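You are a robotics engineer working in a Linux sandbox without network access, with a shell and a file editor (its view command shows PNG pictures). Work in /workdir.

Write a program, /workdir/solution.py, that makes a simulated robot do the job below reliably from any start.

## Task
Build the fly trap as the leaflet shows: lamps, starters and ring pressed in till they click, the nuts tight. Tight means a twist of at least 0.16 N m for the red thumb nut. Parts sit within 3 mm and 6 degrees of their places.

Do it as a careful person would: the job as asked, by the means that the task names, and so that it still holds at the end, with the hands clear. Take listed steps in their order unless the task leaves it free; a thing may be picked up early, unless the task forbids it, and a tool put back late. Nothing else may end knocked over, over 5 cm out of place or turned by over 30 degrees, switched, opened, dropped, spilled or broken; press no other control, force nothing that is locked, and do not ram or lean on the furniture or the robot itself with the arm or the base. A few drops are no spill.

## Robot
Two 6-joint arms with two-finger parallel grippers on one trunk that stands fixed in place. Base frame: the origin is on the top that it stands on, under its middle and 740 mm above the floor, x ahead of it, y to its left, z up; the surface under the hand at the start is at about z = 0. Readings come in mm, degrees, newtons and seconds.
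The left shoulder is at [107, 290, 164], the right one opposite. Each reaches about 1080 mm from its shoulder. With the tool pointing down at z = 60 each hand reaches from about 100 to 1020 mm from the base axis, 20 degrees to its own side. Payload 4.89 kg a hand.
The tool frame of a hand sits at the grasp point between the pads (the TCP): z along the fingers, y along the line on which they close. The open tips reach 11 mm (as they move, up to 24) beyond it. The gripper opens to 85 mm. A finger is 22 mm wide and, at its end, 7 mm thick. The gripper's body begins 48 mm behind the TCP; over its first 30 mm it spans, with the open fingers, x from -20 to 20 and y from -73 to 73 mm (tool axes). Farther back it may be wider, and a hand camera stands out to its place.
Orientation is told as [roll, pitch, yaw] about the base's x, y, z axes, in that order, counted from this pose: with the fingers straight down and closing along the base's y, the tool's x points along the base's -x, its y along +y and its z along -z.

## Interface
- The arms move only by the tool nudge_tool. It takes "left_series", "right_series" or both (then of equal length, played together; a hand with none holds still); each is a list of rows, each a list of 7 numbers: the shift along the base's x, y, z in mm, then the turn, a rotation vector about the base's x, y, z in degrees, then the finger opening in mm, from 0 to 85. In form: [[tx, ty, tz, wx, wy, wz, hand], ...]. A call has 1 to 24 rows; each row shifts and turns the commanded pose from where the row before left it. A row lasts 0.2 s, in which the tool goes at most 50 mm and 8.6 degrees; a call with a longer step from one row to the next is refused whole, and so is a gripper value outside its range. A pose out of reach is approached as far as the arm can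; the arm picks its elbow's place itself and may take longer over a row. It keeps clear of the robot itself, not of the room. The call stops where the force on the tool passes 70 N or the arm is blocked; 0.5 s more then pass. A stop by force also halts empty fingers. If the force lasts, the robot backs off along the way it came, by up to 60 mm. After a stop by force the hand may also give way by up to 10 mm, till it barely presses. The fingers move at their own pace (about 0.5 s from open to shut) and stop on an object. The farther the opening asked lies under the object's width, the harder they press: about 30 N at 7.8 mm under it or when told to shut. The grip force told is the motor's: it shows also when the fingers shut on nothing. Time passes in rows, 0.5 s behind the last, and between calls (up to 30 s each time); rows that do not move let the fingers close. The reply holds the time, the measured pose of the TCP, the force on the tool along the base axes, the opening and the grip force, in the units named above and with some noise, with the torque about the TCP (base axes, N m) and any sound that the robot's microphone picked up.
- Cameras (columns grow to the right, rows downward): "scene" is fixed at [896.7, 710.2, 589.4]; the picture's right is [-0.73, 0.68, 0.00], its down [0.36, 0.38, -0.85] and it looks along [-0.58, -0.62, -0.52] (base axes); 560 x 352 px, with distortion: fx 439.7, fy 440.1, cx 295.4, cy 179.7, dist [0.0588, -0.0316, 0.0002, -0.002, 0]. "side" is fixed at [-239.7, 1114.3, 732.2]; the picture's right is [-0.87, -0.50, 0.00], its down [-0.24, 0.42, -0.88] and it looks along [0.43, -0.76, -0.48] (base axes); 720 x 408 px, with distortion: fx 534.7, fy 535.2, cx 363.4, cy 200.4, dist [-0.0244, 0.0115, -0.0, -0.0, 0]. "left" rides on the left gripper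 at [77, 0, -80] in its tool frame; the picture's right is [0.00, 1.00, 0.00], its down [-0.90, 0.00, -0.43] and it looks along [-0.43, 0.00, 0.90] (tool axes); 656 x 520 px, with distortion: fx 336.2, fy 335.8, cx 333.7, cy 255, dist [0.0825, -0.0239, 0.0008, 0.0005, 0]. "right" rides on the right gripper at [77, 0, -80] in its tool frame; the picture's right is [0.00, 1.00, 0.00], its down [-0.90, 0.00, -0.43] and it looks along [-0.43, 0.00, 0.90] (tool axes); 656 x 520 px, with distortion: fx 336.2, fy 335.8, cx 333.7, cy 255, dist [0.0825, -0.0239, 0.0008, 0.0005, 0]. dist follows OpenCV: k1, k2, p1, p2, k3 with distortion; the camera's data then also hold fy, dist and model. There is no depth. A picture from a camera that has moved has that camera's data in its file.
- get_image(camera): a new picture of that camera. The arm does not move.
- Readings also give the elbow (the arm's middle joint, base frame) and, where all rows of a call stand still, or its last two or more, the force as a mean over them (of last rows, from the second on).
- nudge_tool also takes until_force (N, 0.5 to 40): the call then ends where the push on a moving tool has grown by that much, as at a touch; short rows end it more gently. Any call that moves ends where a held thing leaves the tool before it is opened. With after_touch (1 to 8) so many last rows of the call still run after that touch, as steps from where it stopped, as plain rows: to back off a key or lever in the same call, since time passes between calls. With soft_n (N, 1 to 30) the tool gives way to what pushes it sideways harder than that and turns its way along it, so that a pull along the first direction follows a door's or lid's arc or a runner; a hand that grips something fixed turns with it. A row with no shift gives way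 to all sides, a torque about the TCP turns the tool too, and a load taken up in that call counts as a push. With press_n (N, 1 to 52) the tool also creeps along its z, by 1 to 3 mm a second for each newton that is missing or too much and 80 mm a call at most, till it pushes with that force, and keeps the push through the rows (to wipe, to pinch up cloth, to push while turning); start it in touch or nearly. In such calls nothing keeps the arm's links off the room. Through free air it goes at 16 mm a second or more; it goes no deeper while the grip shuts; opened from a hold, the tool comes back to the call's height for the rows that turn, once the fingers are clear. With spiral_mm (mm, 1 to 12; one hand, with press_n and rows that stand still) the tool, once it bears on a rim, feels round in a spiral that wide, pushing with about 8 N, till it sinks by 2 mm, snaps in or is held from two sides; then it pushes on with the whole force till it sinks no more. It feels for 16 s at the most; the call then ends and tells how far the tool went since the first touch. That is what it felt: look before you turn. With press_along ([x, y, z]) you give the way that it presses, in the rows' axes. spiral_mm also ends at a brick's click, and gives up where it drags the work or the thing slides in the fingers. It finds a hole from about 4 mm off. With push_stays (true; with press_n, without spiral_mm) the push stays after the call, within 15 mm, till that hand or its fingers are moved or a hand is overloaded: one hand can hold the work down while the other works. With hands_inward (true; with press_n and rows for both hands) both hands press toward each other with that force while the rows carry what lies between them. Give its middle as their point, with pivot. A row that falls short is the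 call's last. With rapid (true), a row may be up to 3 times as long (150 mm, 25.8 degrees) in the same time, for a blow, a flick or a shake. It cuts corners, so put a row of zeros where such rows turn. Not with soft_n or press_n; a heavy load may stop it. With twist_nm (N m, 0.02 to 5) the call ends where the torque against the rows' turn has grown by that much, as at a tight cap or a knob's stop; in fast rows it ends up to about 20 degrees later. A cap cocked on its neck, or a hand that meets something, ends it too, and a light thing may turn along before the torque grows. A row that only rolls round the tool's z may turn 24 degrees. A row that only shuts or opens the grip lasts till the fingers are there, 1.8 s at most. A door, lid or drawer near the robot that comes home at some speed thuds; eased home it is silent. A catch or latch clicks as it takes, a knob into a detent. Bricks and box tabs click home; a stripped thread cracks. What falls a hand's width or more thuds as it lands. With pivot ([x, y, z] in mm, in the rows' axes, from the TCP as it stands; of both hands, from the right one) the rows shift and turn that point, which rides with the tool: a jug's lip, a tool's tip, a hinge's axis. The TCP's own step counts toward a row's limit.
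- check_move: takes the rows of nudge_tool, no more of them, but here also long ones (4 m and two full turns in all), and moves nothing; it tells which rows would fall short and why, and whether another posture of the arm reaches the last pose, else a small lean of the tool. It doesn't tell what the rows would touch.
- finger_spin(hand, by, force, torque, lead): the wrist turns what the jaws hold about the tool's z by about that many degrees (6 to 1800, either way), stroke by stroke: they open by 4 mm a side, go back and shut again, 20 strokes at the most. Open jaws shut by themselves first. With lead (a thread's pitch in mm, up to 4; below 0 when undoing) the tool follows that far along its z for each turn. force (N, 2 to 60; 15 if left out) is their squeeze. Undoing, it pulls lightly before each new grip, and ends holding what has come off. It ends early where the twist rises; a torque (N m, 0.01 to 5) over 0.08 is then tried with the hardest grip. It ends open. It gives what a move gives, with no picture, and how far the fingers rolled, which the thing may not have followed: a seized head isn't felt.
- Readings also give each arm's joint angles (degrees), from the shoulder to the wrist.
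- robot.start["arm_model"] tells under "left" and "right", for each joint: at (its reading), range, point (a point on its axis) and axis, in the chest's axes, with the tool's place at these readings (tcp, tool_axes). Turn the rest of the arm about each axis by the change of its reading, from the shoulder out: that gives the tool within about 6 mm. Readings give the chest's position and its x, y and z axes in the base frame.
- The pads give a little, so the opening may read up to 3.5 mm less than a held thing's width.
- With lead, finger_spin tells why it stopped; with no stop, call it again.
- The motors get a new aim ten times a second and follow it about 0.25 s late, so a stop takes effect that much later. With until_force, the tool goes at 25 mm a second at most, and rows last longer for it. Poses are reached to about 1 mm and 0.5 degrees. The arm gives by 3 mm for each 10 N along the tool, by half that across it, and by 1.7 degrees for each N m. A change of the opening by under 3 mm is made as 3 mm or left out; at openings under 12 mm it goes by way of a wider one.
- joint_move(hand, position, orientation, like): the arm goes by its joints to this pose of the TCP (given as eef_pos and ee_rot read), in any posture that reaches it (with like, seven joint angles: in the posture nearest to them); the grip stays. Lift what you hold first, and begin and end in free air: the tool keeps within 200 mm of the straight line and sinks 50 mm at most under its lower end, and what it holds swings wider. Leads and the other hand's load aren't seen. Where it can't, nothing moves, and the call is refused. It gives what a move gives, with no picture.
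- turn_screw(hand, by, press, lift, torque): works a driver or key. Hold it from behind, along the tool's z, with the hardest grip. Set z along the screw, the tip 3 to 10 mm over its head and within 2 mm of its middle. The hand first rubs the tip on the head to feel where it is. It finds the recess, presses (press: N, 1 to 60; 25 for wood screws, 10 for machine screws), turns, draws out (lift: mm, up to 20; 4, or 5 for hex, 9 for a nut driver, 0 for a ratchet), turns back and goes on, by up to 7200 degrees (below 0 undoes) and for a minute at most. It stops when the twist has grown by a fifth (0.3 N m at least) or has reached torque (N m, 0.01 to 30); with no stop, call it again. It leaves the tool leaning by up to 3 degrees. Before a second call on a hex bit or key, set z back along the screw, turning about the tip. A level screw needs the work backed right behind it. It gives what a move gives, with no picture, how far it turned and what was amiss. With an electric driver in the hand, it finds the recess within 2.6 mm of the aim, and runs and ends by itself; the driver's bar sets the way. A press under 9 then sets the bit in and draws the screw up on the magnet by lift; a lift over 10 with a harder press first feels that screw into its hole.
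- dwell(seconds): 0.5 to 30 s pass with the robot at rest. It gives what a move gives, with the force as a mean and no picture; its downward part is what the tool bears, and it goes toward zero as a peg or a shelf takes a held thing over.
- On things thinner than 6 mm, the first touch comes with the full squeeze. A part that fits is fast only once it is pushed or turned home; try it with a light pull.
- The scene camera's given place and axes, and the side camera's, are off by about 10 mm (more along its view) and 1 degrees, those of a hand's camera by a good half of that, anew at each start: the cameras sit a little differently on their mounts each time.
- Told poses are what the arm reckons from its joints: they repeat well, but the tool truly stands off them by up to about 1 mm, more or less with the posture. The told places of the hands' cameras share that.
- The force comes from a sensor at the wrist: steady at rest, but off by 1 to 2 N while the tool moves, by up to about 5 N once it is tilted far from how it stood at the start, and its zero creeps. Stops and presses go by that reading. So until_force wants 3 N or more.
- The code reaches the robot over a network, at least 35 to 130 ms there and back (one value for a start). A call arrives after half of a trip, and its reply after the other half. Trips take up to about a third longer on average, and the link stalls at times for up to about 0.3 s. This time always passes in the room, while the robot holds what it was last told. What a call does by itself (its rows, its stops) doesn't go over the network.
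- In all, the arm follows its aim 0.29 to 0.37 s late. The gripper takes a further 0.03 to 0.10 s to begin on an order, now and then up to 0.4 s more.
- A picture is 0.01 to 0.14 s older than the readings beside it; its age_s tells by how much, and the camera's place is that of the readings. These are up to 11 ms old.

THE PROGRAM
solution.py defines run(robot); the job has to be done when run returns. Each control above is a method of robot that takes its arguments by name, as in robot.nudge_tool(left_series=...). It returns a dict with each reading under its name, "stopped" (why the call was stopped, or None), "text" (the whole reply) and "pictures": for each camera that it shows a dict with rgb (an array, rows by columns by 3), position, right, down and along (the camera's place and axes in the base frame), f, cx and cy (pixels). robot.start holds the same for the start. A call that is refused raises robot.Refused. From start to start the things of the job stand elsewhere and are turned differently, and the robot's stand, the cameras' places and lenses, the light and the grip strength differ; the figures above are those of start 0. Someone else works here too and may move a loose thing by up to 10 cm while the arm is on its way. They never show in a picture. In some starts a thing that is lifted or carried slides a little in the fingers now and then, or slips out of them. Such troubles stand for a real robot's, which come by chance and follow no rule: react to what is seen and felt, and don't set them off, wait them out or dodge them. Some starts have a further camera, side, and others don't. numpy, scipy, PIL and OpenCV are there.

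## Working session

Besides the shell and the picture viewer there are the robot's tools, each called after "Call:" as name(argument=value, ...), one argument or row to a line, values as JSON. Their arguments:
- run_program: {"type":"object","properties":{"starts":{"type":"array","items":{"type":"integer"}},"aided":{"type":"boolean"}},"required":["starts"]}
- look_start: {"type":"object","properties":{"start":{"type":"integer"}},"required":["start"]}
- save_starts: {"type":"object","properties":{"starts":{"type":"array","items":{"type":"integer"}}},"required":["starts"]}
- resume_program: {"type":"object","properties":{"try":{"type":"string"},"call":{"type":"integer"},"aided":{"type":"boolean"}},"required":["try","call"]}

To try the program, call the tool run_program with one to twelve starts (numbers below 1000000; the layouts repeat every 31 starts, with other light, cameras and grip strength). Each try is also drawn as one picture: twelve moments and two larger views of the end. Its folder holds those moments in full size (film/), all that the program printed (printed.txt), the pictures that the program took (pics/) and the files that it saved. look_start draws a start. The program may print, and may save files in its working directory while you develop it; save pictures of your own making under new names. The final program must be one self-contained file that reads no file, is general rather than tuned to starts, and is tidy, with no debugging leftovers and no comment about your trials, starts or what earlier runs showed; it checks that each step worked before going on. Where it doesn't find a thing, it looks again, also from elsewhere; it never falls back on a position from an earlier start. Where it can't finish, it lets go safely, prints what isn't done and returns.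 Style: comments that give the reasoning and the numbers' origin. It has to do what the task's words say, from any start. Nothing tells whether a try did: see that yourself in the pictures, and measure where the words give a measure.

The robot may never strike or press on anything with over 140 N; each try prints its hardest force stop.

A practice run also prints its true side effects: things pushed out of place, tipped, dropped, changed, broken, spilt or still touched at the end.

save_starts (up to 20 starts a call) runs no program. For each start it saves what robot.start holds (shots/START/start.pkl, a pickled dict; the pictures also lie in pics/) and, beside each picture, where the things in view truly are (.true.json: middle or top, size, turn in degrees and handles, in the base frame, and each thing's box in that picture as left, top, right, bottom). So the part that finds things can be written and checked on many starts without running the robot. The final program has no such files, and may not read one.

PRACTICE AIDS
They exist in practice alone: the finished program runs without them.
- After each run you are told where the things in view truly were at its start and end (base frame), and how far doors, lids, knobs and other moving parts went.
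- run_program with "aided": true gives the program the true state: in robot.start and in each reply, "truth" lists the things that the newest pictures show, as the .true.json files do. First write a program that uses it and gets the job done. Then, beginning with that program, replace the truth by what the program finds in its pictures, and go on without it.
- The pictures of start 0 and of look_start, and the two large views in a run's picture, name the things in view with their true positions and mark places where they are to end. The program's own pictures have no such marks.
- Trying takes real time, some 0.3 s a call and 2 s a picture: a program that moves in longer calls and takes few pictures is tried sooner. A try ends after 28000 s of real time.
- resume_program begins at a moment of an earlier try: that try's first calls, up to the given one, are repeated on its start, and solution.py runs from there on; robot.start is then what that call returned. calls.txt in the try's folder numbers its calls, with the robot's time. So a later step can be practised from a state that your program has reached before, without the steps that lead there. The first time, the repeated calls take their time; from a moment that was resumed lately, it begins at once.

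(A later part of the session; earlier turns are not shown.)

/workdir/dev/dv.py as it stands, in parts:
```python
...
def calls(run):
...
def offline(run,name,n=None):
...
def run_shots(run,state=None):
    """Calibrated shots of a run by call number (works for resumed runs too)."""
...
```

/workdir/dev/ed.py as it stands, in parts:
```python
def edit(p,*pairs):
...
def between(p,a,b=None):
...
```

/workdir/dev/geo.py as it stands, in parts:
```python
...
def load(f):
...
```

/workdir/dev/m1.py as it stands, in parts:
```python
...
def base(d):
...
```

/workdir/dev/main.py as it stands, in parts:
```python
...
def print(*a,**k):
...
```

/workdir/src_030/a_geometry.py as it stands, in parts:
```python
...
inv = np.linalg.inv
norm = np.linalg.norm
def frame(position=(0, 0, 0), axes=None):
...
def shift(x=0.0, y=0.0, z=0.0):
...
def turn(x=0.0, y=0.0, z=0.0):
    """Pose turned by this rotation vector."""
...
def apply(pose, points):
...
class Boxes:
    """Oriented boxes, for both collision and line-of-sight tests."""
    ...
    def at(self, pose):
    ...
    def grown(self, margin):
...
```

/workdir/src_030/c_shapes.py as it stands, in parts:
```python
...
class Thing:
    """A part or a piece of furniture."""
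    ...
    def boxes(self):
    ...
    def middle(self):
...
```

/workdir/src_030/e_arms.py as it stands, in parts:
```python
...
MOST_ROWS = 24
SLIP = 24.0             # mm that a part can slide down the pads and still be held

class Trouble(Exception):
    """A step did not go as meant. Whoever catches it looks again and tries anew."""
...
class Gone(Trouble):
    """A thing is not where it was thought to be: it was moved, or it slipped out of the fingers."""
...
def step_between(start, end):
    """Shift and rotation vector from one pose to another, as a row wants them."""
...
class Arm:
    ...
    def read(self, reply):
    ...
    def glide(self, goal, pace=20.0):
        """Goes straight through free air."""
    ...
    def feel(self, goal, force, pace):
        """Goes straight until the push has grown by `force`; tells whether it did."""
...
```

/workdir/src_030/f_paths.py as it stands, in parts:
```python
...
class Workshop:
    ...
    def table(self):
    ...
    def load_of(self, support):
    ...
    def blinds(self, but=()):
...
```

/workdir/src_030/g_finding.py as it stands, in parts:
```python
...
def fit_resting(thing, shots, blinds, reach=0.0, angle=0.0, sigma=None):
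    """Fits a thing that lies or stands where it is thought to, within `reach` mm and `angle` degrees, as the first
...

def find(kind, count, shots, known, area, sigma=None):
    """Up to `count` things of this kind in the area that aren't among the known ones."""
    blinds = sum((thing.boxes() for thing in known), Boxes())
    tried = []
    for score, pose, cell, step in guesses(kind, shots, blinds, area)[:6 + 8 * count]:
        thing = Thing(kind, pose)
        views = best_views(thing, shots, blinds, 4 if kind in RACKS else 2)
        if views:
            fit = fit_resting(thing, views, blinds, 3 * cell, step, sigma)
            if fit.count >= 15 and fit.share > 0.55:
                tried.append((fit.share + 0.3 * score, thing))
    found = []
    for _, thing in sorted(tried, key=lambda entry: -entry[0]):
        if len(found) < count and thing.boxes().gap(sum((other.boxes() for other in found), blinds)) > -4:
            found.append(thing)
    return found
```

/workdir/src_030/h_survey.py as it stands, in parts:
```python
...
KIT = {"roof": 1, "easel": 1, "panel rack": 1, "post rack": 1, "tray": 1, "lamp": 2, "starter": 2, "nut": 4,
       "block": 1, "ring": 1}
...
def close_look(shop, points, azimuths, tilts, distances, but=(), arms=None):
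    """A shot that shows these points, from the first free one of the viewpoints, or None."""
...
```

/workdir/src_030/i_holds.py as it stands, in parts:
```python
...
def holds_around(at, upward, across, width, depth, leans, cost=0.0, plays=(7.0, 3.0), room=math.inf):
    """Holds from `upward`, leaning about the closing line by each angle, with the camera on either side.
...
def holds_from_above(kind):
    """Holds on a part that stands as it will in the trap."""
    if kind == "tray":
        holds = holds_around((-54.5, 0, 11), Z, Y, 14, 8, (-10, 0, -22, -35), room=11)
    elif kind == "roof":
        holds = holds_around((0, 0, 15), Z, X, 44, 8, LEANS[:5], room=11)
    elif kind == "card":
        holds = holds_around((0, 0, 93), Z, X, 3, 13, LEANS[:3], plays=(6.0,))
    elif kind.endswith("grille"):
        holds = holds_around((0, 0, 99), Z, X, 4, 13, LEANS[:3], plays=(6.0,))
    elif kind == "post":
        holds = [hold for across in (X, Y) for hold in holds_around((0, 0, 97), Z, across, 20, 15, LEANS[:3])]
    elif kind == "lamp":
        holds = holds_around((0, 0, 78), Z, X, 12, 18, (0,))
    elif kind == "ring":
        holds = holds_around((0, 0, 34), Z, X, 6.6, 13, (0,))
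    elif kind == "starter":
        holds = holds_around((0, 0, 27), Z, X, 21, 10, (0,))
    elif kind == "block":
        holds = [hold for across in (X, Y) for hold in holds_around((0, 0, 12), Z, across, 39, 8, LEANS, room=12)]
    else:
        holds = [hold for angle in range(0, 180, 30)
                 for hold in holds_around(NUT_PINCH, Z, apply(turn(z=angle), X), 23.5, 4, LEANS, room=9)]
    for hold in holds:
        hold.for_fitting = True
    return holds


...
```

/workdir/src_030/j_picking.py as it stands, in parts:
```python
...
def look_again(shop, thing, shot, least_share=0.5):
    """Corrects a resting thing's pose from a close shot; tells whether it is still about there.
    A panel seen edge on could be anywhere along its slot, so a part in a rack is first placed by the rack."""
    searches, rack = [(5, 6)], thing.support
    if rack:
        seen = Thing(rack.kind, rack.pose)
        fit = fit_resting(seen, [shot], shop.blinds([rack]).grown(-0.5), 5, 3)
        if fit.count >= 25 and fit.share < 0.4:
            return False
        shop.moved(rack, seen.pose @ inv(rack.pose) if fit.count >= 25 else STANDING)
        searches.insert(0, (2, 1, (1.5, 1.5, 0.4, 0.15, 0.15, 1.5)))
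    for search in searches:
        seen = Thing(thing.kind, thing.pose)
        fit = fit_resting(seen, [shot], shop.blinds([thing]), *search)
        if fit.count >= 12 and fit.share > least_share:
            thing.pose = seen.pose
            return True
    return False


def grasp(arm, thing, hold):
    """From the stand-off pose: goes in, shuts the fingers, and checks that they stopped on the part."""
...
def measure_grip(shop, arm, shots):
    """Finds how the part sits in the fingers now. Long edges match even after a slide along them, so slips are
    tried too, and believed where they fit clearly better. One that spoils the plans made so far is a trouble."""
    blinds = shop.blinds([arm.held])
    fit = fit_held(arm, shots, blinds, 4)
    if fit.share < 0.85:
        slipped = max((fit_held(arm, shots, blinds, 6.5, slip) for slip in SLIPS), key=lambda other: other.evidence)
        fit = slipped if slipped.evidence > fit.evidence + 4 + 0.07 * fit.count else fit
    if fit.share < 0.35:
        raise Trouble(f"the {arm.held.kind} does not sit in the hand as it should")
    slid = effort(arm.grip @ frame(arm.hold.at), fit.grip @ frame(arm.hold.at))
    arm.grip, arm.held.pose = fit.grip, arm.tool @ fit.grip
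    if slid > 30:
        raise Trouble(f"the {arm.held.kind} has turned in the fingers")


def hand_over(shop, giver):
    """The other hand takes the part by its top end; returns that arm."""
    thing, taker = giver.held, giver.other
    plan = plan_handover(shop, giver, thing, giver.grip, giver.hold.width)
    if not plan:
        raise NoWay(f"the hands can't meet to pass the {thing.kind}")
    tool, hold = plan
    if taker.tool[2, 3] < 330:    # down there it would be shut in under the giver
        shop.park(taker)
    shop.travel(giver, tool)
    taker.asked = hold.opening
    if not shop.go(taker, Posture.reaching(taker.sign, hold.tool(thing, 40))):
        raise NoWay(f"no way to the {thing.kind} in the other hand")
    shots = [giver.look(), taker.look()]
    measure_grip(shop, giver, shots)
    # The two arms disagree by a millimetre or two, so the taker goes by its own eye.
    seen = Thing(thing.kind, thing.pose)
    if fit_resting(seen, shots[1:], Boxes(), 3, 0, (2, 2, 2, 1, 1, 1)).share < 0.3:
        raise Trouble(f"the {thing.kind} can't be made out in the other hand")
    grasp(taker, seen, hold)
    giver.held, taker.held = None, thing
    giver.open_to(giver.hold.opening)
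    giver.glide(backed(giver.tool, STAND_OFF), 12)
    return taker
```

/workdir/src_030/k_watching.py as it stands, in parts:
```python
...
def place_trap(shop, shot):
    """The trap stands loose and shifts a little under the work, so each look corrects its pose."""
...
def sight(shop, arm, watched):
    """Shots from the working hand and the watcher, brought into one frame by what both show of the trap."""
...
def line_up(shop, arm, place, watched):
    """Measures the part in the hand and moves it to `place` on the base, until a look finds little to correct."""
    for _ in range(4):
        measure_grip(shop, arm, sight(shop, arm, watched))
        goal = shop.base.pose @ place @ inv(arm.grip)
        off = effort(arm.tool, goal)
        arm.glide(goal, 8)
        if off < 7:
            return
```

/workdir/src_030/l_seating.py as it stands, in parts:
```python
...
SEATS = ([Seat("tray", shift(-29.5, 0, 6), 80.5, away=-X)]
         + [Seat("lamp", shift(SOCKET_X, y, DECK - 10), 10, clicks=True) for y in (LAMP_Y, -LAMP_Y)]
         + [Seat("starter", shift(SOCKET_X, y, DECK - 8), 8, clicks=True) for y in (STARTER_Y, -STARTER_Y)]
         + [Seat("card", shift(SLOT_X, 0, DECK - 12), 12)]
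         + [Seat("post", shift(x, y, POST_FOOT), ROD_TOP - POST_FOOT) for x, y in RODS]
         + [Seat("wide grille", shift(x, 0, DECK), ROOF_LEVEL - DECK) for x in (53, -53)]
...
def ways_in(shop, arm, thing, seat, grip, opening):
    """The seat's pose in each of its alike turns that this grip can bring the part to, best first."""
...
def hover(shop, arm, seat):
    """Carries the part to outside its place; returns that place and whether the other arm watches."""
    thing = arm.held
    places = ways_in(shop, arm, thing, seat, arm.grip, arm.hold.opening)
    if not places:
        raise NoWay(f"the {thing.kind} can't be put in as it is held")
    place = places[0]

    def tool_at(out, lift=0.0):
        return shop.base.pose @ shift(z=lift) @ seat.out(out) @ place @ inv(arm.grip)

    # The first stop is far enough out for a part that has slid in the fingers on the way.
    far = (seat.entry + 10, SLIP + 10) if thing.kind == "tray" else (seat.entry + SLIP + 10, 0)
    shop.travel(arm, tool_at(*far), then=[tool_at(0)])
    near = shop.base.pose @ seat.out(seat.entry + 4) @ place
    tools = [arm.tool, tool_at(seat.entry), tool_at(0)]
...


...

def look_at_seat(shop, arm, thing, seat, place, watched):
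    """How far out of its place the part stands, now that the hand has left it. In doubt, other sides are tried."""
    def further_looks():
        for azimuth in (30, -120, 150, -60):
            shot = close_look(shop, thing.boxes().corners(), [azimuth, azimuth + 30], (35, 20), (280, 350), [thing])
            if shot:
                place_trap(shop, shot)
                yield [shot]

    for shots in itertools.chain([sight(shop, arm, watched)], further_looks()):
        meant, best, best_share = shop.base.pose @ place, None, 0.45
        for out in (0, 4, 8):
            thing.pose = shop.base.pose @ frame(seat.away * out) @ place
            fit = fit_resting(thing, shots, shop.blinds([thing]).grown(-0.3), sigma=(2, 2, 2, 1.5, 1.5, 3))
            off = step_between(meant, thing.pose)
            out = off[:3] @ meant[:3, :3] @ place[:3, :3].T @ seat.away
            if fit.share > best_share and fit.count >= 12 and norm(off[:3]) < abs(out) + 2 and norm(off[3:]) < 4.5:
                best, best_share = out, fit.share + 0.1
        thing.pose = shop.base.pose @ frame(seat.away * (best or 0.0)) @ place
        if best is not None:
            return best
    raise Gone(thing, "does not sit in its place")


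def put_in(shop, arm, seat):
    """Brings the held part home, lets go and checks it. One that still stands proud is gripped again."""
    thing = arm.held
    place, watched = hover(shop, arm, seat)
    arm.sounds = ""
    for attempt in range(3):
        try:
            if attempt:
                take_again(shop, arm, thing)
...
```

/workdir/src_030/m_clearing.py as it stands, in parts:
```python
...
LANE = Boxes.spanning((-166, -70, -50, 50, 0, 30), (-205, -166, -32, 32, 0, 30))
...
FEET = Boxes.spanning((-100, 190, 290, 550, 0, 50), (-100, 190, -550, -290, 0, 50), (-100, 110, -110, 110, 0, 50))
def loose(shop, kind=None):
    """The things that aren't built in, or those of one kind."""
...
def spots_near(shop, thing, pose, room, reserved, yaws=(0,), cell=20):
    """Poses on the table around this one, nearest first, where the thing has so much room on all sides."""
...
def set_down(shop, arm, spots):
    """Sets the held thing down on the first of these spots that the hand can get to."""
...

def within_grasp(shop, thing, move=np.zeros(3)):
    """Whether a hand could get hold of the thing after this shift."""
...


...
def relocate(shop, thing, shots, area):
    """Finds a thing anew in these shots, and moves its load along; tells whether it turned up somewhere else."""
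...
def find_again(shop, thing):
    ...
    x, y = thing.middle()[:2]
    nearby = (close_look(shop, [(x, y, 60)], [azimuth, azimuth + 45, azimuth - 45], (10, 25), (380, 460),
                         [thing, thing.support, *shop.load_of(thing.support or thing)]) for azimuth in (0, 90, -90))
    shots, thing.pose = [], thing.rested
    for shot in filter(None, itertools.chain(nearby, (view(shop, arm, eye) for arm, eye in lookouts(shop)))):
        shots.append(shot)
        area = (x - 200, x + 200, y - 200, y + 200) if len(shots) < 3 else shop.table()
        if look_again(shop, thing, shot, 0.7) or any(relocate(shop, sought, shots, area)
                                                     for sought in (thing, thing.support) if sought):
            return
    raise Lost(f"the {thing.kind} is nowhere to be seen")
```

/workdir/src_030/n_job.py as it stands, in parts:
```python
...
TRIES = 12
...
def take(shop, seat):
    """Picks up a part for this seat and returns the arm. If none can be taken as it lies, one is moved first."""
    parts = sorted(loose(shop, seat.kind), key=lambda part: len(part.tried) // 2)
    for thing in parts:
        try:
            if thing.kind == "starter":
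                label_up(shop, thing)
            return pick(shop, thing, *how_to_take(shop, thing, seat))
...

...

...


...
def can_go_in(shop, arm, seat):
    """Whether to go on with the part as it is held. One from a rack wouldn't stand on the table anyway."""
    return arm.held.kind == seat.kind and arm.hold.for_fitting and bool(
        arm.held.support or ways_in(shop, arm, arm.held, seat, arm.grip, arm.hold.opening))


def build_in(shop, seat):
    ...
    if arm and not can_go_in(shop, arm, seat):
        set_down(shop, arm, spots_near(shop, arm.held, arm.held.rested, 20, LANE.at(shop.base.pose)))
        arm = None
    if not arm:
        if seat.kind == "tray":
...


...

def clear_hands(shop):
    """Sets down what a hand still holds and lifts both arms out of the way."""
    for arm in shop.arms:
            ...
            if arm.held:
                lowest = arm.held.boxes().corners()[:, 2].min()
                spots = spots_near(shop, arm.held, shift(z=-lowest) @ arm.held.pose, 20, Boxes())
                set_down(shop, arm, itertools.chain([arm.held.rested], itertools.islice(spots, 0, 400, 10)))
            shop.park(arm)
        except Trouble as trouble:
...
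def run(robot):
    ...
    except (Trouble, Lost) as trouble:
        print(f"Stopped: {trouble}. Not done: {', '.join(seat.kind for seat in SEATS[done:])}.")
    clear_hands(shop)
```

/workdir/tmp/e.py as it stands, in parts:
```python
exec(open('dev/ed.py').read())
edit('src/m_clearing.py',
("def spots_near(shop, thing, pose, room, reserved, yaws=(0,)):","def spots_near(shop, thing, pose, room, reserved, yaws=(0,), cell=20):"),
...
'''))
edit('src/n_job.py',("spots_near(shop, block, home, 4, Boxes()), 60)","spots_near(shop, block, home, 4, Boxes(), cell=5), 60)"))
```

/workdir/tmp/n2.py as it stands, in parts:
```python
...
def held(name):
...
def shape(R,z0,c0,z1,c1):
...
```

```bash
cd /workdir && cat dev/ed.py dev/dv.py dev/cases.py | head -120; ls; grep -h "PRINT" runs/026_*/log.txt runs/030_*/log.txt | sed 's/.*PRINT//' | sort | uniq -c | sort -rn | cut -c1-200
```

```text
def edit(p,*pairs):
    s=open(p).read()
    for a,b in pairs:
        assert s.count(a)==1,(p,a,s.count(a))
        s=s.replace(a,b)
    open(p,'w').write(s)
def between(p,a,b=None):
    s=open(p).read(); i=s.index(a); return s[i:s.index(b,i)] if b else s[i:]
# loads the solution's modules into one namespace + debug helpers
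import glob,pickle,json,os,sys
import numpy as np
np.set_printoptions(precision=2,suppress=True,linewidth=170)
for _f in sorted(glob.glob('/workdir/src/*.py')): exec(compile(open(_f).read(),_f,'exec'))
def _told(p):
    return frame(p['position'],Rotation.from_matrix(np.stack([p['right'],p['down'],p['along']],1)).as_matrix())
def _tool(r,h): return frame(r[h+'_eef_pos'],Rotation.from_euler('xyz',r[h+'_ee_rot'],degrees=True).as_matrix()@np.diag([-1.,1,-1]))
def loadshot(f,fix=np.zeros(6)):
    r=pickle.load(open(f,'rb')); h,p=list(r['pictures'].items())[0]
    M=shift(77,0,-80)@turn(y=-25.5)@turn(z=90); tool=frame(r[h+'_eef_pos'],_told(p)[:3,:3]@M[:3,:3].T)
    s=Shot(p,tool@M@displaced(fix),tool,r[h+'_opening']); s.told=tool@M; s.side=h; return s
def orth(s,pose,ur,vr,k=6,grid=10,gain=110):
    U,V=np.meshgrid(np.arange(ur[0],ur[1],1/k),np.arange(vr[0],vr[1],1/k))
    im=np.clip(s.colours(s.project(apply(pose,np.stack([U,V,0*U],-1))))*gain,0,255).astype(np.uint8)[...,::-1].copy(); ov=im.copy()
    for a in np.arange(np.ceil(ur[0]/grid)*grid,ur[1],grid):
        x=int(round((a-ur[0])*k)); cv2.line(ov,(x,0),(x,im.shape[0]),(0,255,255),1)
        for m in (im,ov): cv2.putText(m,'%g'%a,(x+1,10),0,0.35,(0,255,0))
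    for a in np.arange(np.ceil(vr[0]/grid)*grid,vr[1],grid):
        y=int(round((a-vr[0])*k)); cv2.line(ov,(0,y),(im.shape[1],y),(0,255,255),1)
        for m in (im,ov): cv2.putText(m,'%g'%a,(1,y-1),0,0.35,(0,255,0))
    return cv2.addWeighted(im,0.7,ov,0.3,0)
def overlay(fit,k=0,zoom=3,crop=True,pad=25):
    t=fit.trace(2.0)[k]; at,w=t.edges(1.3); s=t.shot
    im=np.clip(s.rgb*110,0,255).astype(np.uint8)[...,::-1]
    a=np.zeros(2,int); b=np.array([s.width,s.height])
    if crop and len(t.start): a=np.maximum(t.start.min(0)-pad,0).astype(int); b=np.minimum(t.start.max(0)+pad,b).astype(int)
    im=cv2.resize(im[a[1]:b[1],a[0]:b[0]],None,fx=zoom,fy=zoom,interpolation=cv2.INTER_CUBIC)
    for p,o,ww in zip(t.start,at,w):
        q=((p-a+0.5)*zoom-0.5)*8
        cv2.circle(im,(int(q[0]),int(q[1])),8,(0,255,0) if abs(o)<1 and ww>0.25 else (0,0,255),-1,cv2.LINE_AA,3)
    return im
def sheet(ims,out,W=1600):
    x=y=h=0; P=[]
    for im in ims:
        if x+im.shape[1]>W and x: x=0;y+=h;h=0
        P.append((x,y)); x+=im.shape[1]+2; h=max(h,im.shape[0]+2)
    M=np.zeros((y+h,max(p[0]+i.shape[1] for p,i in zip(P,ims)),3),np.uint8)
    for (x,y),im in zip(P,ims): M[y:y+im.shape[0],x:x+im.shape[1]]=im
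    cv2.imwrite(out,M)
def calls(run):
    f=open(f'{run}/calls.pkl','rb'); out=[]
    while True:
        try: out.append(pickle.load(f))
        except EOFError: return out
def picture(run,n,C=None):
    C=C or calls(run); h,p=list(C[n][2]['pictures'].items())[0]; p=dict(p)
    p['rgb']=cv2.imread(f'{run}/c{n:04d}_{h}.png')[...,::-1].copy(); return h,p
def survey_shots(run):
    C=calls(run); out=[]
    for n,h,tool,op,m,hv,ax in pickle.load(open(f'{run}/shots.pkl','rb')):
        s=Shot(picture(run,n,C)[1],tool@MOUNT,tool,op); s.robot=Boxes(m,hv,ax); s.side=h; s.n=n; out.append(s)
    return out
def calibrated(run):
    S=survey_shots(run); fx=pickle.load(open(f'{run}/fix.pkl','rb'))
    for s in S: s.eye=s.tool@MOUNT@displaced(fx[s.side])
    return S,fx
class Fake:
    """Kinematics-only robot for planning offline."""
    class Refused(Exception): pass
    def __init__(s,reply):
        s.start=dict(reply); s.start['text']=''; s.rows=0
    def check_move(s,**kw):
        for h in ('left','right'):
            if h+'_series' in kw:
                t=_tool(s.start,h)
                for row in kw[h+'_series']:
                    t=stepped(t,np.array(row[:6]))
                    if foot_room(t,s.start[h+'_opening'])<94: return {'text':"would fall short: robot's body"}
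        return {'text':'every row is in reach'}
    def nudge_tool(s,**kw):
        r=s.start
        for h,sg in (('left',1),('right',-1)):
            if h+'_series' in kw:
                t=_tool(r,h)
                for row in kw[h+'_series']: t=stepped(t,np.array(row[:6])); s.rows+=1
                p=Posture.reaching(sg,t)
                r[h+'_eef_pos']=t[:3,3]; r[h+'_ee_rot']=Rotation.from_matrix((t@DOWN)[:3,:3]).as_euler('xyz',degrees=True)
                if p: r[h+'_joint angles']=np.insert(p.joints,2,0)
                r[h+'_opening']=max(row[6],getattr(s,h+'_width',0))
        r['stopped']=None
        return r
def offline(run,name,n=None):
    st=pickle.load(open(f'/workdir/runs/{run}/state_{name}.pkl','rb'))
    if 'reply' in st and n is None: reply=st['reply']
    else:
        C=calls(f'/workdir/runs/{run}'); reply=[c[2] for c in C[:n or st['n']] if 'left_eef_pos' in c[2]][-1]
    shop=Workshop(Fake(reply)); shop.wall=st['wall']; shop.unseen=Boxes()
    for d in st['things']:
        t=Thing(d['kind'],d['pose']); t.__dict__.update(d); shop.things.append(t)
    shop.base=[t for t in shop.things if t.kind=='base'][0]
    for t in shop.things: t.support=shop.base if getattr(t,'on_base',None) is not None else None if t.support is None else shop.things[t.support]
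    for a,d in zip(shop.arms,st['arms']):
        a.camera_fix,a.asked,a.grip=d['fix'],d['asked'],d['grip']
        if d['held'] is not None: a.held=shop.things[d['held']]; a.hold=Hold.__new__(Hold); a.hold.__dict__.update(d['hold'])
    return shop
def run_shots(run,state=None):
    """Calibrated shots of a run by call number (works for resumed runs too)."""
    run='/workdir/runs/'+run; C=calls(run)
    st=pickle.load(open(sorted(glob.glob(run+'/state_*.pkl'))[0],'rb')); fix=dict(zip(('left','right'),[a['fix'] for a in st['arms']]))
    L=pickle.load(open(f'{run}/shots.pkl','rb'))
    off=min(int(os.path.basename(f)[1:5]) for f in glob.glob(run+'/c[0-9]*.png'))-[k for k,c in enumerate(C) if c[2].get('pictures') and k][0]
    class Lazy(dict):
        def __missing__(s,m):
            n,h,tool,op,mm,hv,ax=[l for l in L if l[0]==m][0]
            p=dict(C[n-off][2]['pictures'][h]); p['rgb']=cv2.imread(f'{run}/c{n:04d}_{h}.png')[...,::-1].copy()
            t=Shot(p,tool@MOUNT@displaced(fix[h]),tool,op); t.robot=Boxes(mm,hv,ax); t.n=n; t.side=h; s[m]=t; return t
    S=Lazy(); S.numbers=[l[0] for l in L]; S.reply=lambda n: C[n-off][2]
    return S
exec(open('/workdir/dev/dv.py').read())
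import types
NAMES={'post':'post','card':'card','wide grille':'wide grille','narrow grille':'narrow grille','roof':'roof','tray':'tray','lamp':'blue lamp','starter':'starter','nut':'nut'}
cases
dev
pics
runs
shots
solution.py
src
src_026
src_030
start0
tmp
     23  ring: there is no spot to set the ring down
     15  The fly trap is built.
     12  starter: the starter had to be moved first
     11  ring: the ring has turned in the fingers
     11  ring: the ring does not sit in the hand as it should
      8  wide grille: the wide grille is not where it was
      8  ring: the fingers did not close on the ring
      7  ring: the ring is not where it was
      7  ring: the ring does not go in
      7  narrow grille: the narrow grille has turned in the fingers
      6  ring: the ring had to be moved first
      5  tray: the tray had to be moved first
      3  tray: the fingers did not close on the tray
      3  nut: the nut had to be moved first
      3  lamp: the lamp had to be moved first
      3  Stopped: the ring did not go in within 8 tries. Not done: ring.
      3  Stopped: the ring did not go in within 12 tries. Not done: ring.
      2  wide grille: the wide grille slipped out of the fingers
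      2  starter: the starter is not where it was
      2  post: the post does not sit in the hand as it should
      2  post: the post does not go in
      2  nut: the nut slipped out of the fingers
      2  narrow grille: the narrow grille slipped out of the fingers
      1  wide grille: the wide grille has turned in the fingers
      1  tray: the tray slipped out of the fingers
      1  tray: the tray has turned in the fingers
      1  tray: the lamp is not where it was
      1  tray: the fingers were stopped on their way to the lamp
      1  the right hand could not be cleared: there is no spot to set the ring down
      1  survey: the right camera did not see the base often enough to be calibrated
      1  starter: the right arm did not arrive (out of reach)
      1  roof: the roof slipped out of the fingers
      1  roof: the roof is not where it was
      1  ring: the ring slipped out of the fingers
      1  ring: the right arm did not arrive (out of reach)
      1  post: the post slipped out of the fingers
      1  nut: the nut is not where it was
      1  nut: the nut does not go in
      1  nut: the nut can't be put in as it is held
      1  lamp: the lamp is not where it was
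      1  card: the card does not sit in its place
      1  Stopped: the wide grille is nowhere to be seen. Not done: wide grille, narrow grille, narrow grille, roof, nut, nut, nut, nut, ring.
      1  Stopped: the card is nowhere to be seen. Not done: card, post, post, post, post, wide grille, wide grille, narrow grille, narrow grille, roof, nut, nut, nut, nut, ring.
      1  CRASH
```

```bash
cd /workdir; ls tmp | grep -i "leaf" | head; ls pics | head -30
```

```text
leaf0.png
leaf1.png
leaf2.png
```

View /workdir/tmp/leaf2.png

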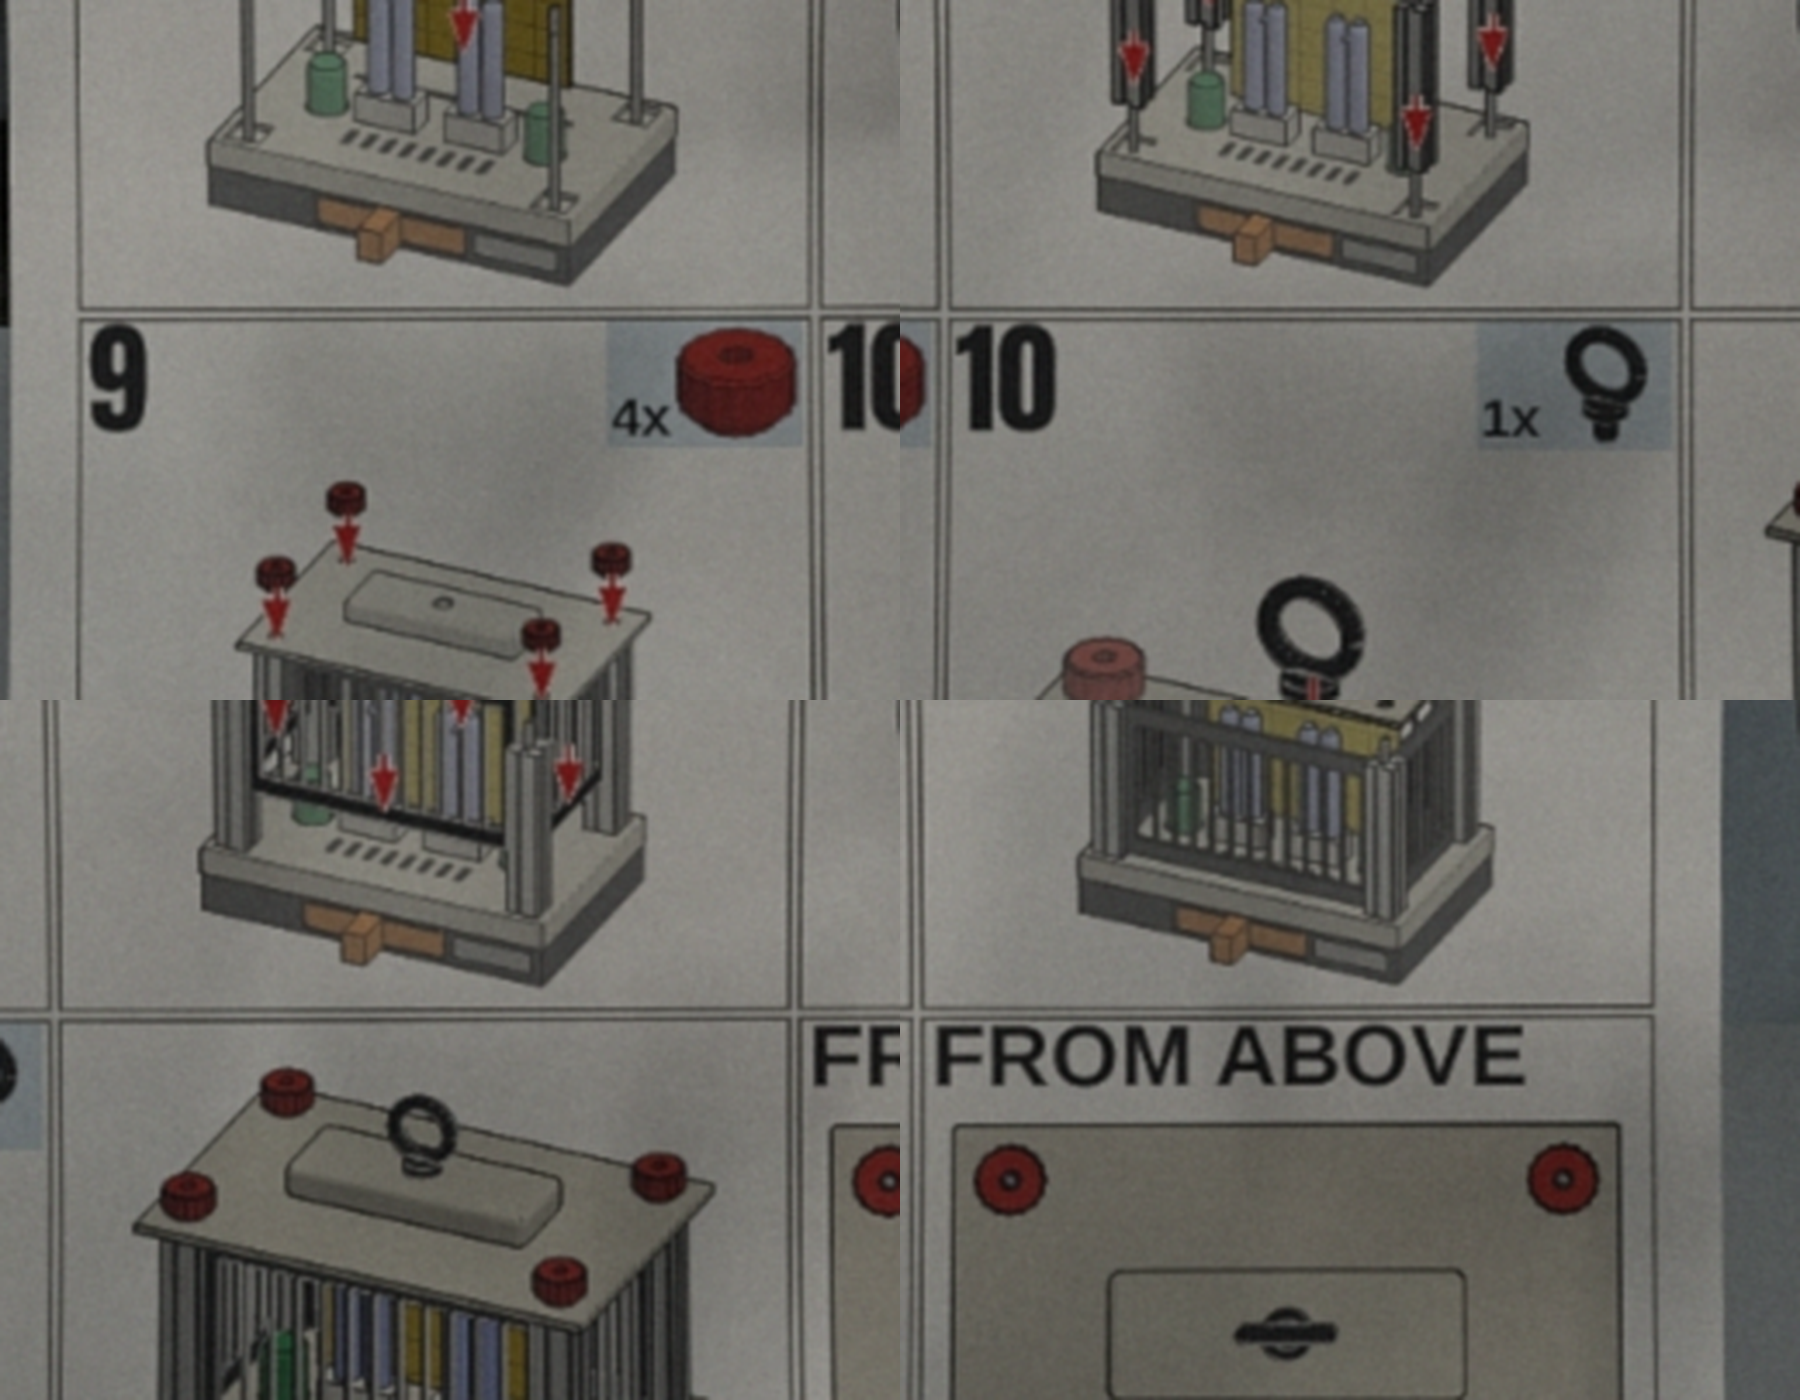

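```bash
cd /workdir && cat > tmp/e1.py <<'EOF'
exec(open('dev/ed.py').read())
# 1. measuring the grip
edit('src/j_picking.py',
("""        fit = slipped if slipped.evidence > fit.evidence + 4 + 0.07 * fit.count else fit
    if fit.share < 0.35:
        raise Trouble(f"the {arm.held.kind} does not sit in the hand as it should")
""",
"""        fit = slipped if slipped.evidence > fit.evidence + 15 + 0.04 * fit.count else fit
    if fit.share < 0.4:    # after a second go from another side, the touch has to tell
        if shop.setbacks % 2 == 0:
            raise Trouble(f"the {arm.held.kind} can't be made out in the hand")
        return
"""),
("""    if fit_resting(seen, shots[1:], Boxes(), 3, 0, (2, 2, 2, 1, 1, 1)).share < 0.3:
        raise Trouble(f"the {thing.kind} can't be made out in the other hand")
    grasp(taker, seen, hold)
""",
"""    fit = fit_resting(seen, shots[1:], Boxes(), 3, 0, (2, 2, 2, 1, 1, 1))
    grasp(taker, seen if fit.share > 0.3 else thing, hold)
"""))
edit('src/k_watching.py',
('''    """Measures the part in the hand and moves it to `place` on the base, until a look finds little to correct."""
''','''    """Measures the part in the hand and moves it to `place` on the base, until a look finds little to correct.
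    The ring is measured from afar only: close up, its black plug merges with the black hole."""
'''),
("""        arm.glide(goal, 8)
        if off < 7:
            return""",
"""        if arm.feel(goal, 7, 5):
            raise Trouble(f"the {arm.held.kind} met something on its way in")
        if off < 7 or arm.held.kind == "ring":
            return"""))
# 2. setting down
edit('src/m_clearing.py',
('''def within_grasp(shop''','''def lay_aside(shop, arm):
    """Sets down what the hand holds, as it rested before or else just as it hangs. Tells whether it will stay so."""
    thing, lane = arm.held, LANE.at(shop.base.pose)
    try:
        set_down(shop, arm, [thing.rested] if thing.support else spots_near(shop, thing, thing.rested, 20, lane))
        return True
    except NoWay:
        hanging = shift(z=-thing.boxes().corners()[:, 2].min()) @ thing.pose
        set_down(shop, arm, itertools.islice(spots_near(shop, thing, hanging, 50, lane + FEET), 0, 400, 10))
        return False


def within_grasp(shop'''),
("""    nearby = (close_look(shop, [(x, y, 60)], [azimuth, azimuth + 45, azimuth - 45], (10, 25), (380, 460),
                         [thing, thing.support, *shop.load_of(thing.support or thing)]) for azimuth in (0, 90, -90))
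""","""    nearby = (close_look(shop, [(x, y, 60)], [azimuth, azimuth + 45, azimuth - 45], (10, 25), (380, 460),
                         [thing, thing.support, *shop.load_of(thing.support or thing)])
              for azimuth in np.roll((0, 90, -90), shop.setbacks - 1))
"""),
("""        if look_again(shop, thing, shot, 0.7) or any(relocate(shop, sought, shots, area)
                                                     for sought in (thing, thing.support) if sought):
            return
""","""        if (any(relocate(shop, sought, shots, area) for sought in (thing, thing.support) if sought)
                or look_again(shop, thing, shot, 0.7)):
            return
"""))
edit('src/n_job.py',
("""    parts = sorted(loose(shop, seat.kind), key=lambda part: len(part.tried) // 2)
""","""    parts = sorted(loose(shop, seat.kind), key=lambda part: len(part.tried) // 2)
    if not parts:    # the search for it starts at the base, which hides most
        shop.things.append(Thing(seat.kind, shop.base.pose))
        raise Gone(shop.things[-1], "has not been seen yet")
"""),
('''    """Whether to go on with the part as it is held. One from a rack wouldn't stand on the table anyway."""
    return arm.held.kind == seat.kind and arm.hold.for_fitting and bool(
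        arm.held.support or ways_in(shop, arm, arm.held, seat, arm.grip, arm.hold.opening))
''','''    """Whether to go on with the part as it is held. One from a rack wouldn't stand on the table anyway;
    the others get a fresh grip when half of the tries are spent."""
    if arm.held.kind != seat.kind or not arm.hold.for_fitting:
        return False
    return bool(arm.held.support or (shop.setbacks != TRIES // 2
                                     and ways_in(shop, arm, arm.held, seat, arm.grip, arm.hold.opening)))
'''),
("""        set_down(shop, arm, spots_near(shop, arm.held, arm.held.rested, 20, LANE.at(shop.base.pose)))
        arm = None
""","""        thing = arm.held
        if not lay_aside(shop, arm):
            raise Gone(thing, "may have toppled")
        arm = None
"""),
("""                lowest = arm.held.boxes().corners()[:, 2].min()
                spots = spots_near(shop, arm.held, shift(z=-lowest) @ arm.held.pose, 20, Boxes())
                set_down(shop, arm, itertools.chain([arm.held.rested], itertools.islice(spots, 0, 400, 10)))
""","""                lay_aside(shop, arm)
"""),
("""    clear_hands(shop)
""" if False else """seat in SEATS[done:])}.")
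    clear_hands(shop)""","""seat in SEATS[done:])}.")
    finally:
        clear_hands(shop)"""))
# 3. finding
edit('src/g_finding.py',
('''def find(kind, count, shots, known, area, sigma=None):
    """Up to `count` things of this kind in the area that aren't among the known ones."""
''','''def find(kind, count, shots, known, area, sigma=None, least_share=0.55):
    """Up to `count` things of this kind in the area that aren't among the known ones. A thing that has been moved
    between the shots shows in the last one only, so that is also tried alone, where it has to fit well."""
'''),
("fit.share > 0.55:","fit.share > least_share:"),
("""            found.append(thing)
    return found""","""            found.append(thing)
    if len(found) < count and len(shots) > 1:
        found += find(kind, count - len(found), shots[-1:], known + found, area, sigma, 0.8)
    return found"""))
# 4. the look at the seat
edit('src/l_seating.py',
(between('src/l_seating.py','def look_at_seat','def put_in'),
'''def look_at_seat(shop, arm, thing, seat, place, watched):
    """How far out of its place the part stands, now that the hand has left it. In doubt, other sides are tried."""
    def further_looks():
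        corners = thing.shape.boxes.at(place).corners()
        outer_end = apply(shop.base.pose, corners[np.argsort(corners @ seat.away)[-4:]].mean(0))
        for azimuth in (30, -120, 150, -60):
            shot = close_look(shop, [outer_end], [azimuth, azimuth + 30], (35, 20), (280, 350), [thing])
            if shot:
                place_trap(shop, shot)
                yield [shot]

    # The card leans in its slot by up to 3 degrees.
    stances = [frame(seat.away * out) @ place for out in (0, 4, 8)]
    stances += [place @ turn(y=lean) for lean in (2.5, -2.5) if seat.kind == "card"]
    for shots in itertools.chain([sight(shop, arm, watched)], further_looks()):
        best, best_share = None, 0.45
        for stance in stances:
            thing.pose = shop.base.pose @ stance
            fit = fit_resting(thing, shots, shop.blinds([thing]).grown(-0.3), sigma=(2, 2, 2, 1.5, 1.5, 3))
            off = step_between(place, inv(shop.base.pose) @ thing.pose)
            in_line = norm(np.cross(off[:3], seat.away)) < 3 and norm(off[3:]) < 6    # as the task has it
            if in_line and fit.share > best_share and fit.count >= 12:
                best, best_share = off[:3] @ seat.away, fit.share + 0.1
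        thing.pose = shop.base.pose @ frame(seat.away * (best or 0.0)) @ place
        if best is not None:
            return best
    raise Gone(thing, "does not sit in its place")


'''))
# 5. deeper grips
edit('src/i_holds.py',
("holds_around((0, 0, 93), Z, X, 3, 13,","holds_around((0, 0, 89), Z, X, 3, 16,"),
("holds_around((0, 0, 99), Z, X, 4, 13,","holds_around((0, 0, 99), Z, X, 4, 25,"))
edit('src/e_arms.py',("SLIP = 24.0 ","SLIP = 28.0 "))
EOF
python tmp/e1.py && diff -r src_030 src | grep -c '^[<>]'; cat dev/dryall.py dev/dry.py | head -90
```

```text
110
exec(open('/workdir/dev/dry.py').read().split("if __name__")[0])
for a in sys.argv[1:]:
    try: _print(a,dry(offline(a,'before0')),flush=True)
    except Exception: _print(a,traceback.format_exc()[-600:],flush=True)
"""Planner-only dry run: python dev/dry.py RUN STATE [first seat] ; vision is stubbed, the robot is kinematic."""
exec(open('/workdir/dev/dv.py').read())
import time,traceback,types
_print=print; V=False; NOTES=[]
def print(*a): NOTES.append(' '.join(map(str,a))); V and _print(*a)
class Fit:
    def __init__(s,jobs,sigma,sweep=None,start=None): s.values=np.zeros(len(sigma)); s.share=0.95; s.count=100; s.evidence=50
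def _look(self):
    s=types.SimpleNamespace(eye=self.tool@MOUNT,tool=self.tool,opening=self.opening)
    s.robot=(self.posture.boxes()[:5]+self.other.posture.boxes()+(finger_boxes(self.opening)+hand_boxes(self.opening)[:-1]).at(self.tool)+empty_hand(self.other.opening).at(self.other.tool))
    s.project=lambda p:p[:,:2]; s.colours=lambda p:np.ones((1,p.shape[1],3))*np.where(np.arange(p.shape[1])%10==0,2,1)[None,:,None]**np.array([LABEL(),0,0])
    return s
Arm.look=_look
RNG=np.random.default_rng(0)
def LABEL(): return int(RNG.integers(2))
_grasp=grasp
def grasp(arm,thing,hold):
    setattr(arm.robot,arm.name+'_width',hold.width); _grasp(arm,thing,hold)
_drag=slide_out
def slide_out(shop,thing,r):
    m=thing.middle(); shop.left.robot.left_width=shop.left.robot.right_width=0; _drag(shop,thing,r); print('pushed',thing.kind,m.round(),thing.middle().round())
def advance(shop,arm,seat,to,force,pace):
    out=still_out(shop,arm,seat); stop=0 if force>20 else seat.bears
    if force>20: arm.sounds+='snap'
    if out>max(to,stop)+0.01: arm.follow([[arm.aim,frame(shop.base.pose[:3,:3]@seat.away*(max(to,stop)-out))@arm.aim]],8)
    return to<stop
def find_again(shop,thing): pass
Fake.finger_spin=lambda s,**k: dict(s.start,**{'stopped':'twist','fingers rolled':0})
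_set=set_down
def set_down(shop,arm,spots):
    t=arm.held; r=t.rested; _set(shop,arm,spots); print('moved',t.kind,'from',r[:2,3].round(),'to',t.pose[:2,3].round())
_nudge=Arm.nudge; WORST=[]
def _n2(self,steps,**o):
    r=_nudge(self,steps,**o)
    if Posture.reaching(self.sign,self.tool) is None: print('UNREACHABLE',self.name,self.tool[:3,3],[f.name for f in traceback.extract_stack()[-6:-1]])
    return r
Arm.nudge=_n2
def dry(shop,first=0,last=99):
    NOTES.clear(); t0=time.time(); k=first
    for a in shop.arms: setattr(a.robot,a.name+'_width',a.hold.width if a.held else 0)
    try:
        homes=[(b,b.pose) for b in loose(shop,'block')]
        for k,seat in list(enumerate(SEATS))[first:last]:
            t=time.time(); insist(shop,seat,build_in,seat)
            for b,h in homes*(k==0): insist(shop,seat,put_back,b,h)
            if time.time()-t>15: print(f'slow {k} {seat.kind} {time.time()-t:.0f}s')
            V and _print(k,seat.kind,round(time.time()-t,1))
        clear_hands(shop); ok=True
    except (Trouble,Lost) as t: print('STOP',k,t); ok=False
    return ok,round(time.time()-t0),shop.left.robot.rows//5,list(NOTES)
if __name__=='__main__':
    V=True
    _print(dry(offline(sys.argv[1],sys.argv[2]),*map(int,sys.argv[3:])))
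```

```bash
cd /workdir && cat > tmp/t_single.py <<'EOF'
exec(open('/workdir/dev/dv.py').read())
import time
for run in sys.argv[1:]:
    shop=offline(run,'before0'); S=run_shots(run); n0=pickle.load(open(f'runs/{run}/state_before0.pkl','rb'))['n']
    ns=[n for n in S.numbers if n<=n0][-6:]; t0=time.time(); good=0; bad=[]
    for kind in ('block','lamp','starter','nut','ring'):
        order=list(KIT); later=order[order.index(kind):]
        known=[t for t in shop.things if t.kind not in later]; true=[t for t in shop.things if t.kind==kind]
        for n in ns:
            for f in find(kind,KIT[kind]+1,[S[n]],known,shop.table(),None,0.8):
                d=min([norm(f.middle()-t.middle()) for t in true],default=999)
                if d<6: good+=1
                else: bad.append((kind,n,f.middle().round(),round(d)))
    print(run,good,bad,round(time.time()-t0),flush=True)
EOF
(python tmp/t_single.py $(ls runs | grep ^030_) > tmp/single1.txt 2>&1 &) ; python dev/dryall.py $(ls runs | grep ^030_ | head -6) 2>&1 | cut -c1-400; cat tmp/single1.txt | cut -c1-300
```

```text
030_start12 (True, 17, 557, [])
030_start14 (True, 32, 564, ['moved starter from [186.   6.] to [168. -53.]'])
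030_start15 (True, 15, 559, ['moved starter from [245.  10.] to [217. -73.]'])
030_start31 (True, 17, 581, [])
030_start32 (False, 125, 567, ['moved starter from [143. 313.] to [129. 234.]', 'starter: the starter had to be moved first', 'ring: the ring has not been seen yet', "ring: the ring can't be got out from where it lies", "ring: the ring can't be got out from where it lies", "ring: the ring can't be got out from where it lies", "ring: the ring can't be got out from where it lies", "ring: the ring ca
030_start33 (True, 16, 566, ['moved ring from [202. 466.] to [292. 556.]', 'ring: the ring had to be moved first'])
030_start12 15 [] 6
030_start14 26 [] 7
030_start15 19 [] 7
030_start31 13 [] 6
030_start32 16 [('ring', 92, array([246., 380.,   7.]), 999), ('ring', 102, array([246., 382.,   7.]), 999), ('ring', 110, array([247., 382.,   7.]), 999)] 9
030_start33 16 [] 7
030_start34 25 [] 8
030_start35 21 [] 7
030_start36 21 [] 7
030_start37 19 [] 7
030_start39 20 [('starter', 66, array([279., 258.,  18.]), 8)] 7
030_start42 14 [] 6
```

```bash
cd /workdir && cat > tmp/q.py <<'EOF'
exec(open('/workdir/dev/dv.py').read())
C=calls('runs/030_start33')
for n,c in enumerate(C):
    if n>670 and c[2].get('truth'):
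        for t in c[2]['truth']:
            if 'nut' in t['name'] and n%3==0: print(n,{k:v for k,v in t.items() if 'box' not in k})
EOF
python tmp/q.py | cut -c1-260 | awk 'NR%4==1' | head -20
```

```text
672 {'name': 'red thumb nut', 'centre': [422.0, -411.0, 8.0], 'size': [24.0, 24.0, 15.0], 'yaw': 178.0, 'tilt': 0, 'foot_top_z': [0.0, 15.0]}
684 {'name': 'red thumb nut', 'centre': [422.0, -411.0, 8.0], 'size': [24.0, 24.0, 15.0], 'yaw': 178.0, 'tilt': 0, 'foot_top_z': [0.0, 15.0]}
696 {'name': 'red thumb nut', 'centre': [422.0, -411.0, 8.0], 'size': [24.0, 24.0, 15.0], 'yaw': 178.0, 'tilt': 0, 'foot_top_z': [0.0, 15.0]}
708 {'name': 'red thumb nut', 'centre': [422.0, -411.0, 8.0], 'size': [24.0, 24.0, 15.0], 'yaw': 178.0, 'tilt': 0, 'foot_top_z': [0.0, 15.0]}
720 {'name': 'red thumb nut', 'centre': [422.0, -411.0, 8.0], 'size': [24.0, 24.0, 15.0], 'yaw': 178.0, 'tilt': 0, 'foot_top_z': [0.0, 15.0]}
732 {'name': 'red thumb nut', 'centre': [422.0, -411.0, 8.0], 'size': [24.0, 24.0, 15.0], 'yaw': 178.0, 'tilt': 0, 'foot_top_z': [0.0, 15.0]}
744 {'name': 'red thumb nut', 'centre': [422.0, -411.0, 8.0], 'size': [24.0, 24.0, 15.0], 'yaw': 178.0, 'tilt': 0, 'foot_top_z': [0.0, 15.0]}
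756 {'name': 'red thumb nut', 'centre': [422.0, -411.0, 8.0], 'size': [24.0, 24.0, 15.0], 'yaw': 178.0, 'tilt': 0, 'foot_top_z': [0.0, 15.0]}
768 {'name': 'red thumb nut', 'centre': [422.0, -411.0, 8.0], 'size': [24.0, 24.0, 15.0], 'yaw': 178.0, 'tilt': 0, 'foot_top_z': [0.0, 15.0]}
780 {'name': 'red thumb nut', 'centre': [422.0, -411.0, 8.0], 'size': [24.0, 24.0, 15.0], 'yaw': 178.0, 'tilt': 0, 'foot_top_z': [0.0, 15.0]}
792 {'name': 'red thumb nut', 'centre': [321.0, 9.0, 212.0], 'size': [24.0, 24.0, 15.0], 'yaw': -52.0, 'tilt': 0, 'foot_top_z': [204.0, 219.0]}
804 {'name': 'red thumb nut', 'centre': [319.0, 8.0, 171.0], 'size': [24.0, 24.0, 15.0], 'yaw': -51.0, 'tilt': 0, 'foot_top_z': [164.0, 179.0]}
816 {'name': 'red thumb nut', 'centre': [318.0, 7.0, 165.0], 'size': [24.0, 24.0, 15.0], 'yaw': -94.0, 'tilt': 0, 'foot_top_z': [158.0, 173.0]}
828 {'name': 'red thumb nut', 'centre': [318.0, 7.0, 165.0], 'size': [24.0, 24.0, 15.0], 'yaw': -94.0, 'tilt': 0, 'foot_top_z': [158.0, 173.0]}
840 {'name': 'red thumb nut', 'centre': [318.0, 7.0, 165.0], 'size': [24.0, 24.0, 15.0], 'yaw': -93.0, 'tilt': 0, 'foot_top_z': [158.0, 173.0]}
852 {'name': 'red thumb nut', 'centre': [318.0, 7.0, 165.0], 'size': [24.0, 24.0, 15.0], 'yaw': -94.0, 'tilt': 0, 'foot_top_z': [158.0, 173.0]}
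864 {'name': 'red thumb nut', 'centre': [318.0, 7.0, 165.0], 'size': [24.0, 24.0, 15.0], 'yaw': -94.0, 'tilt': 0, 'foot_top_z': [158.0, 173.0]}
876 {'name': 'red thumb nut', 'centre': [318.0, 7.0, 165.0], 'size': [24.0, 24.0, 15.0], 'yaw': -94.0, 'tilt': 0, 'foot_top_z': [158.0, 173.0]}
888 {'name': 'red thumb nut', 'centre': [318.0, 7.0, 165.0], 'size': [24.0, 24.0, 15.0], 'yaw': -94.0, 'tilt': 0, 'foot_top_z': [158.0, 173.0]}
900 {'name': 'red thumb nut', 'centre': [318.0, 7.0, 165.0], 'size': [24.0, 24.0, 15.0], 'yaw': -94.0, 'tilt': 0, 'foot_top_z': [158.0, 173.0]}
```

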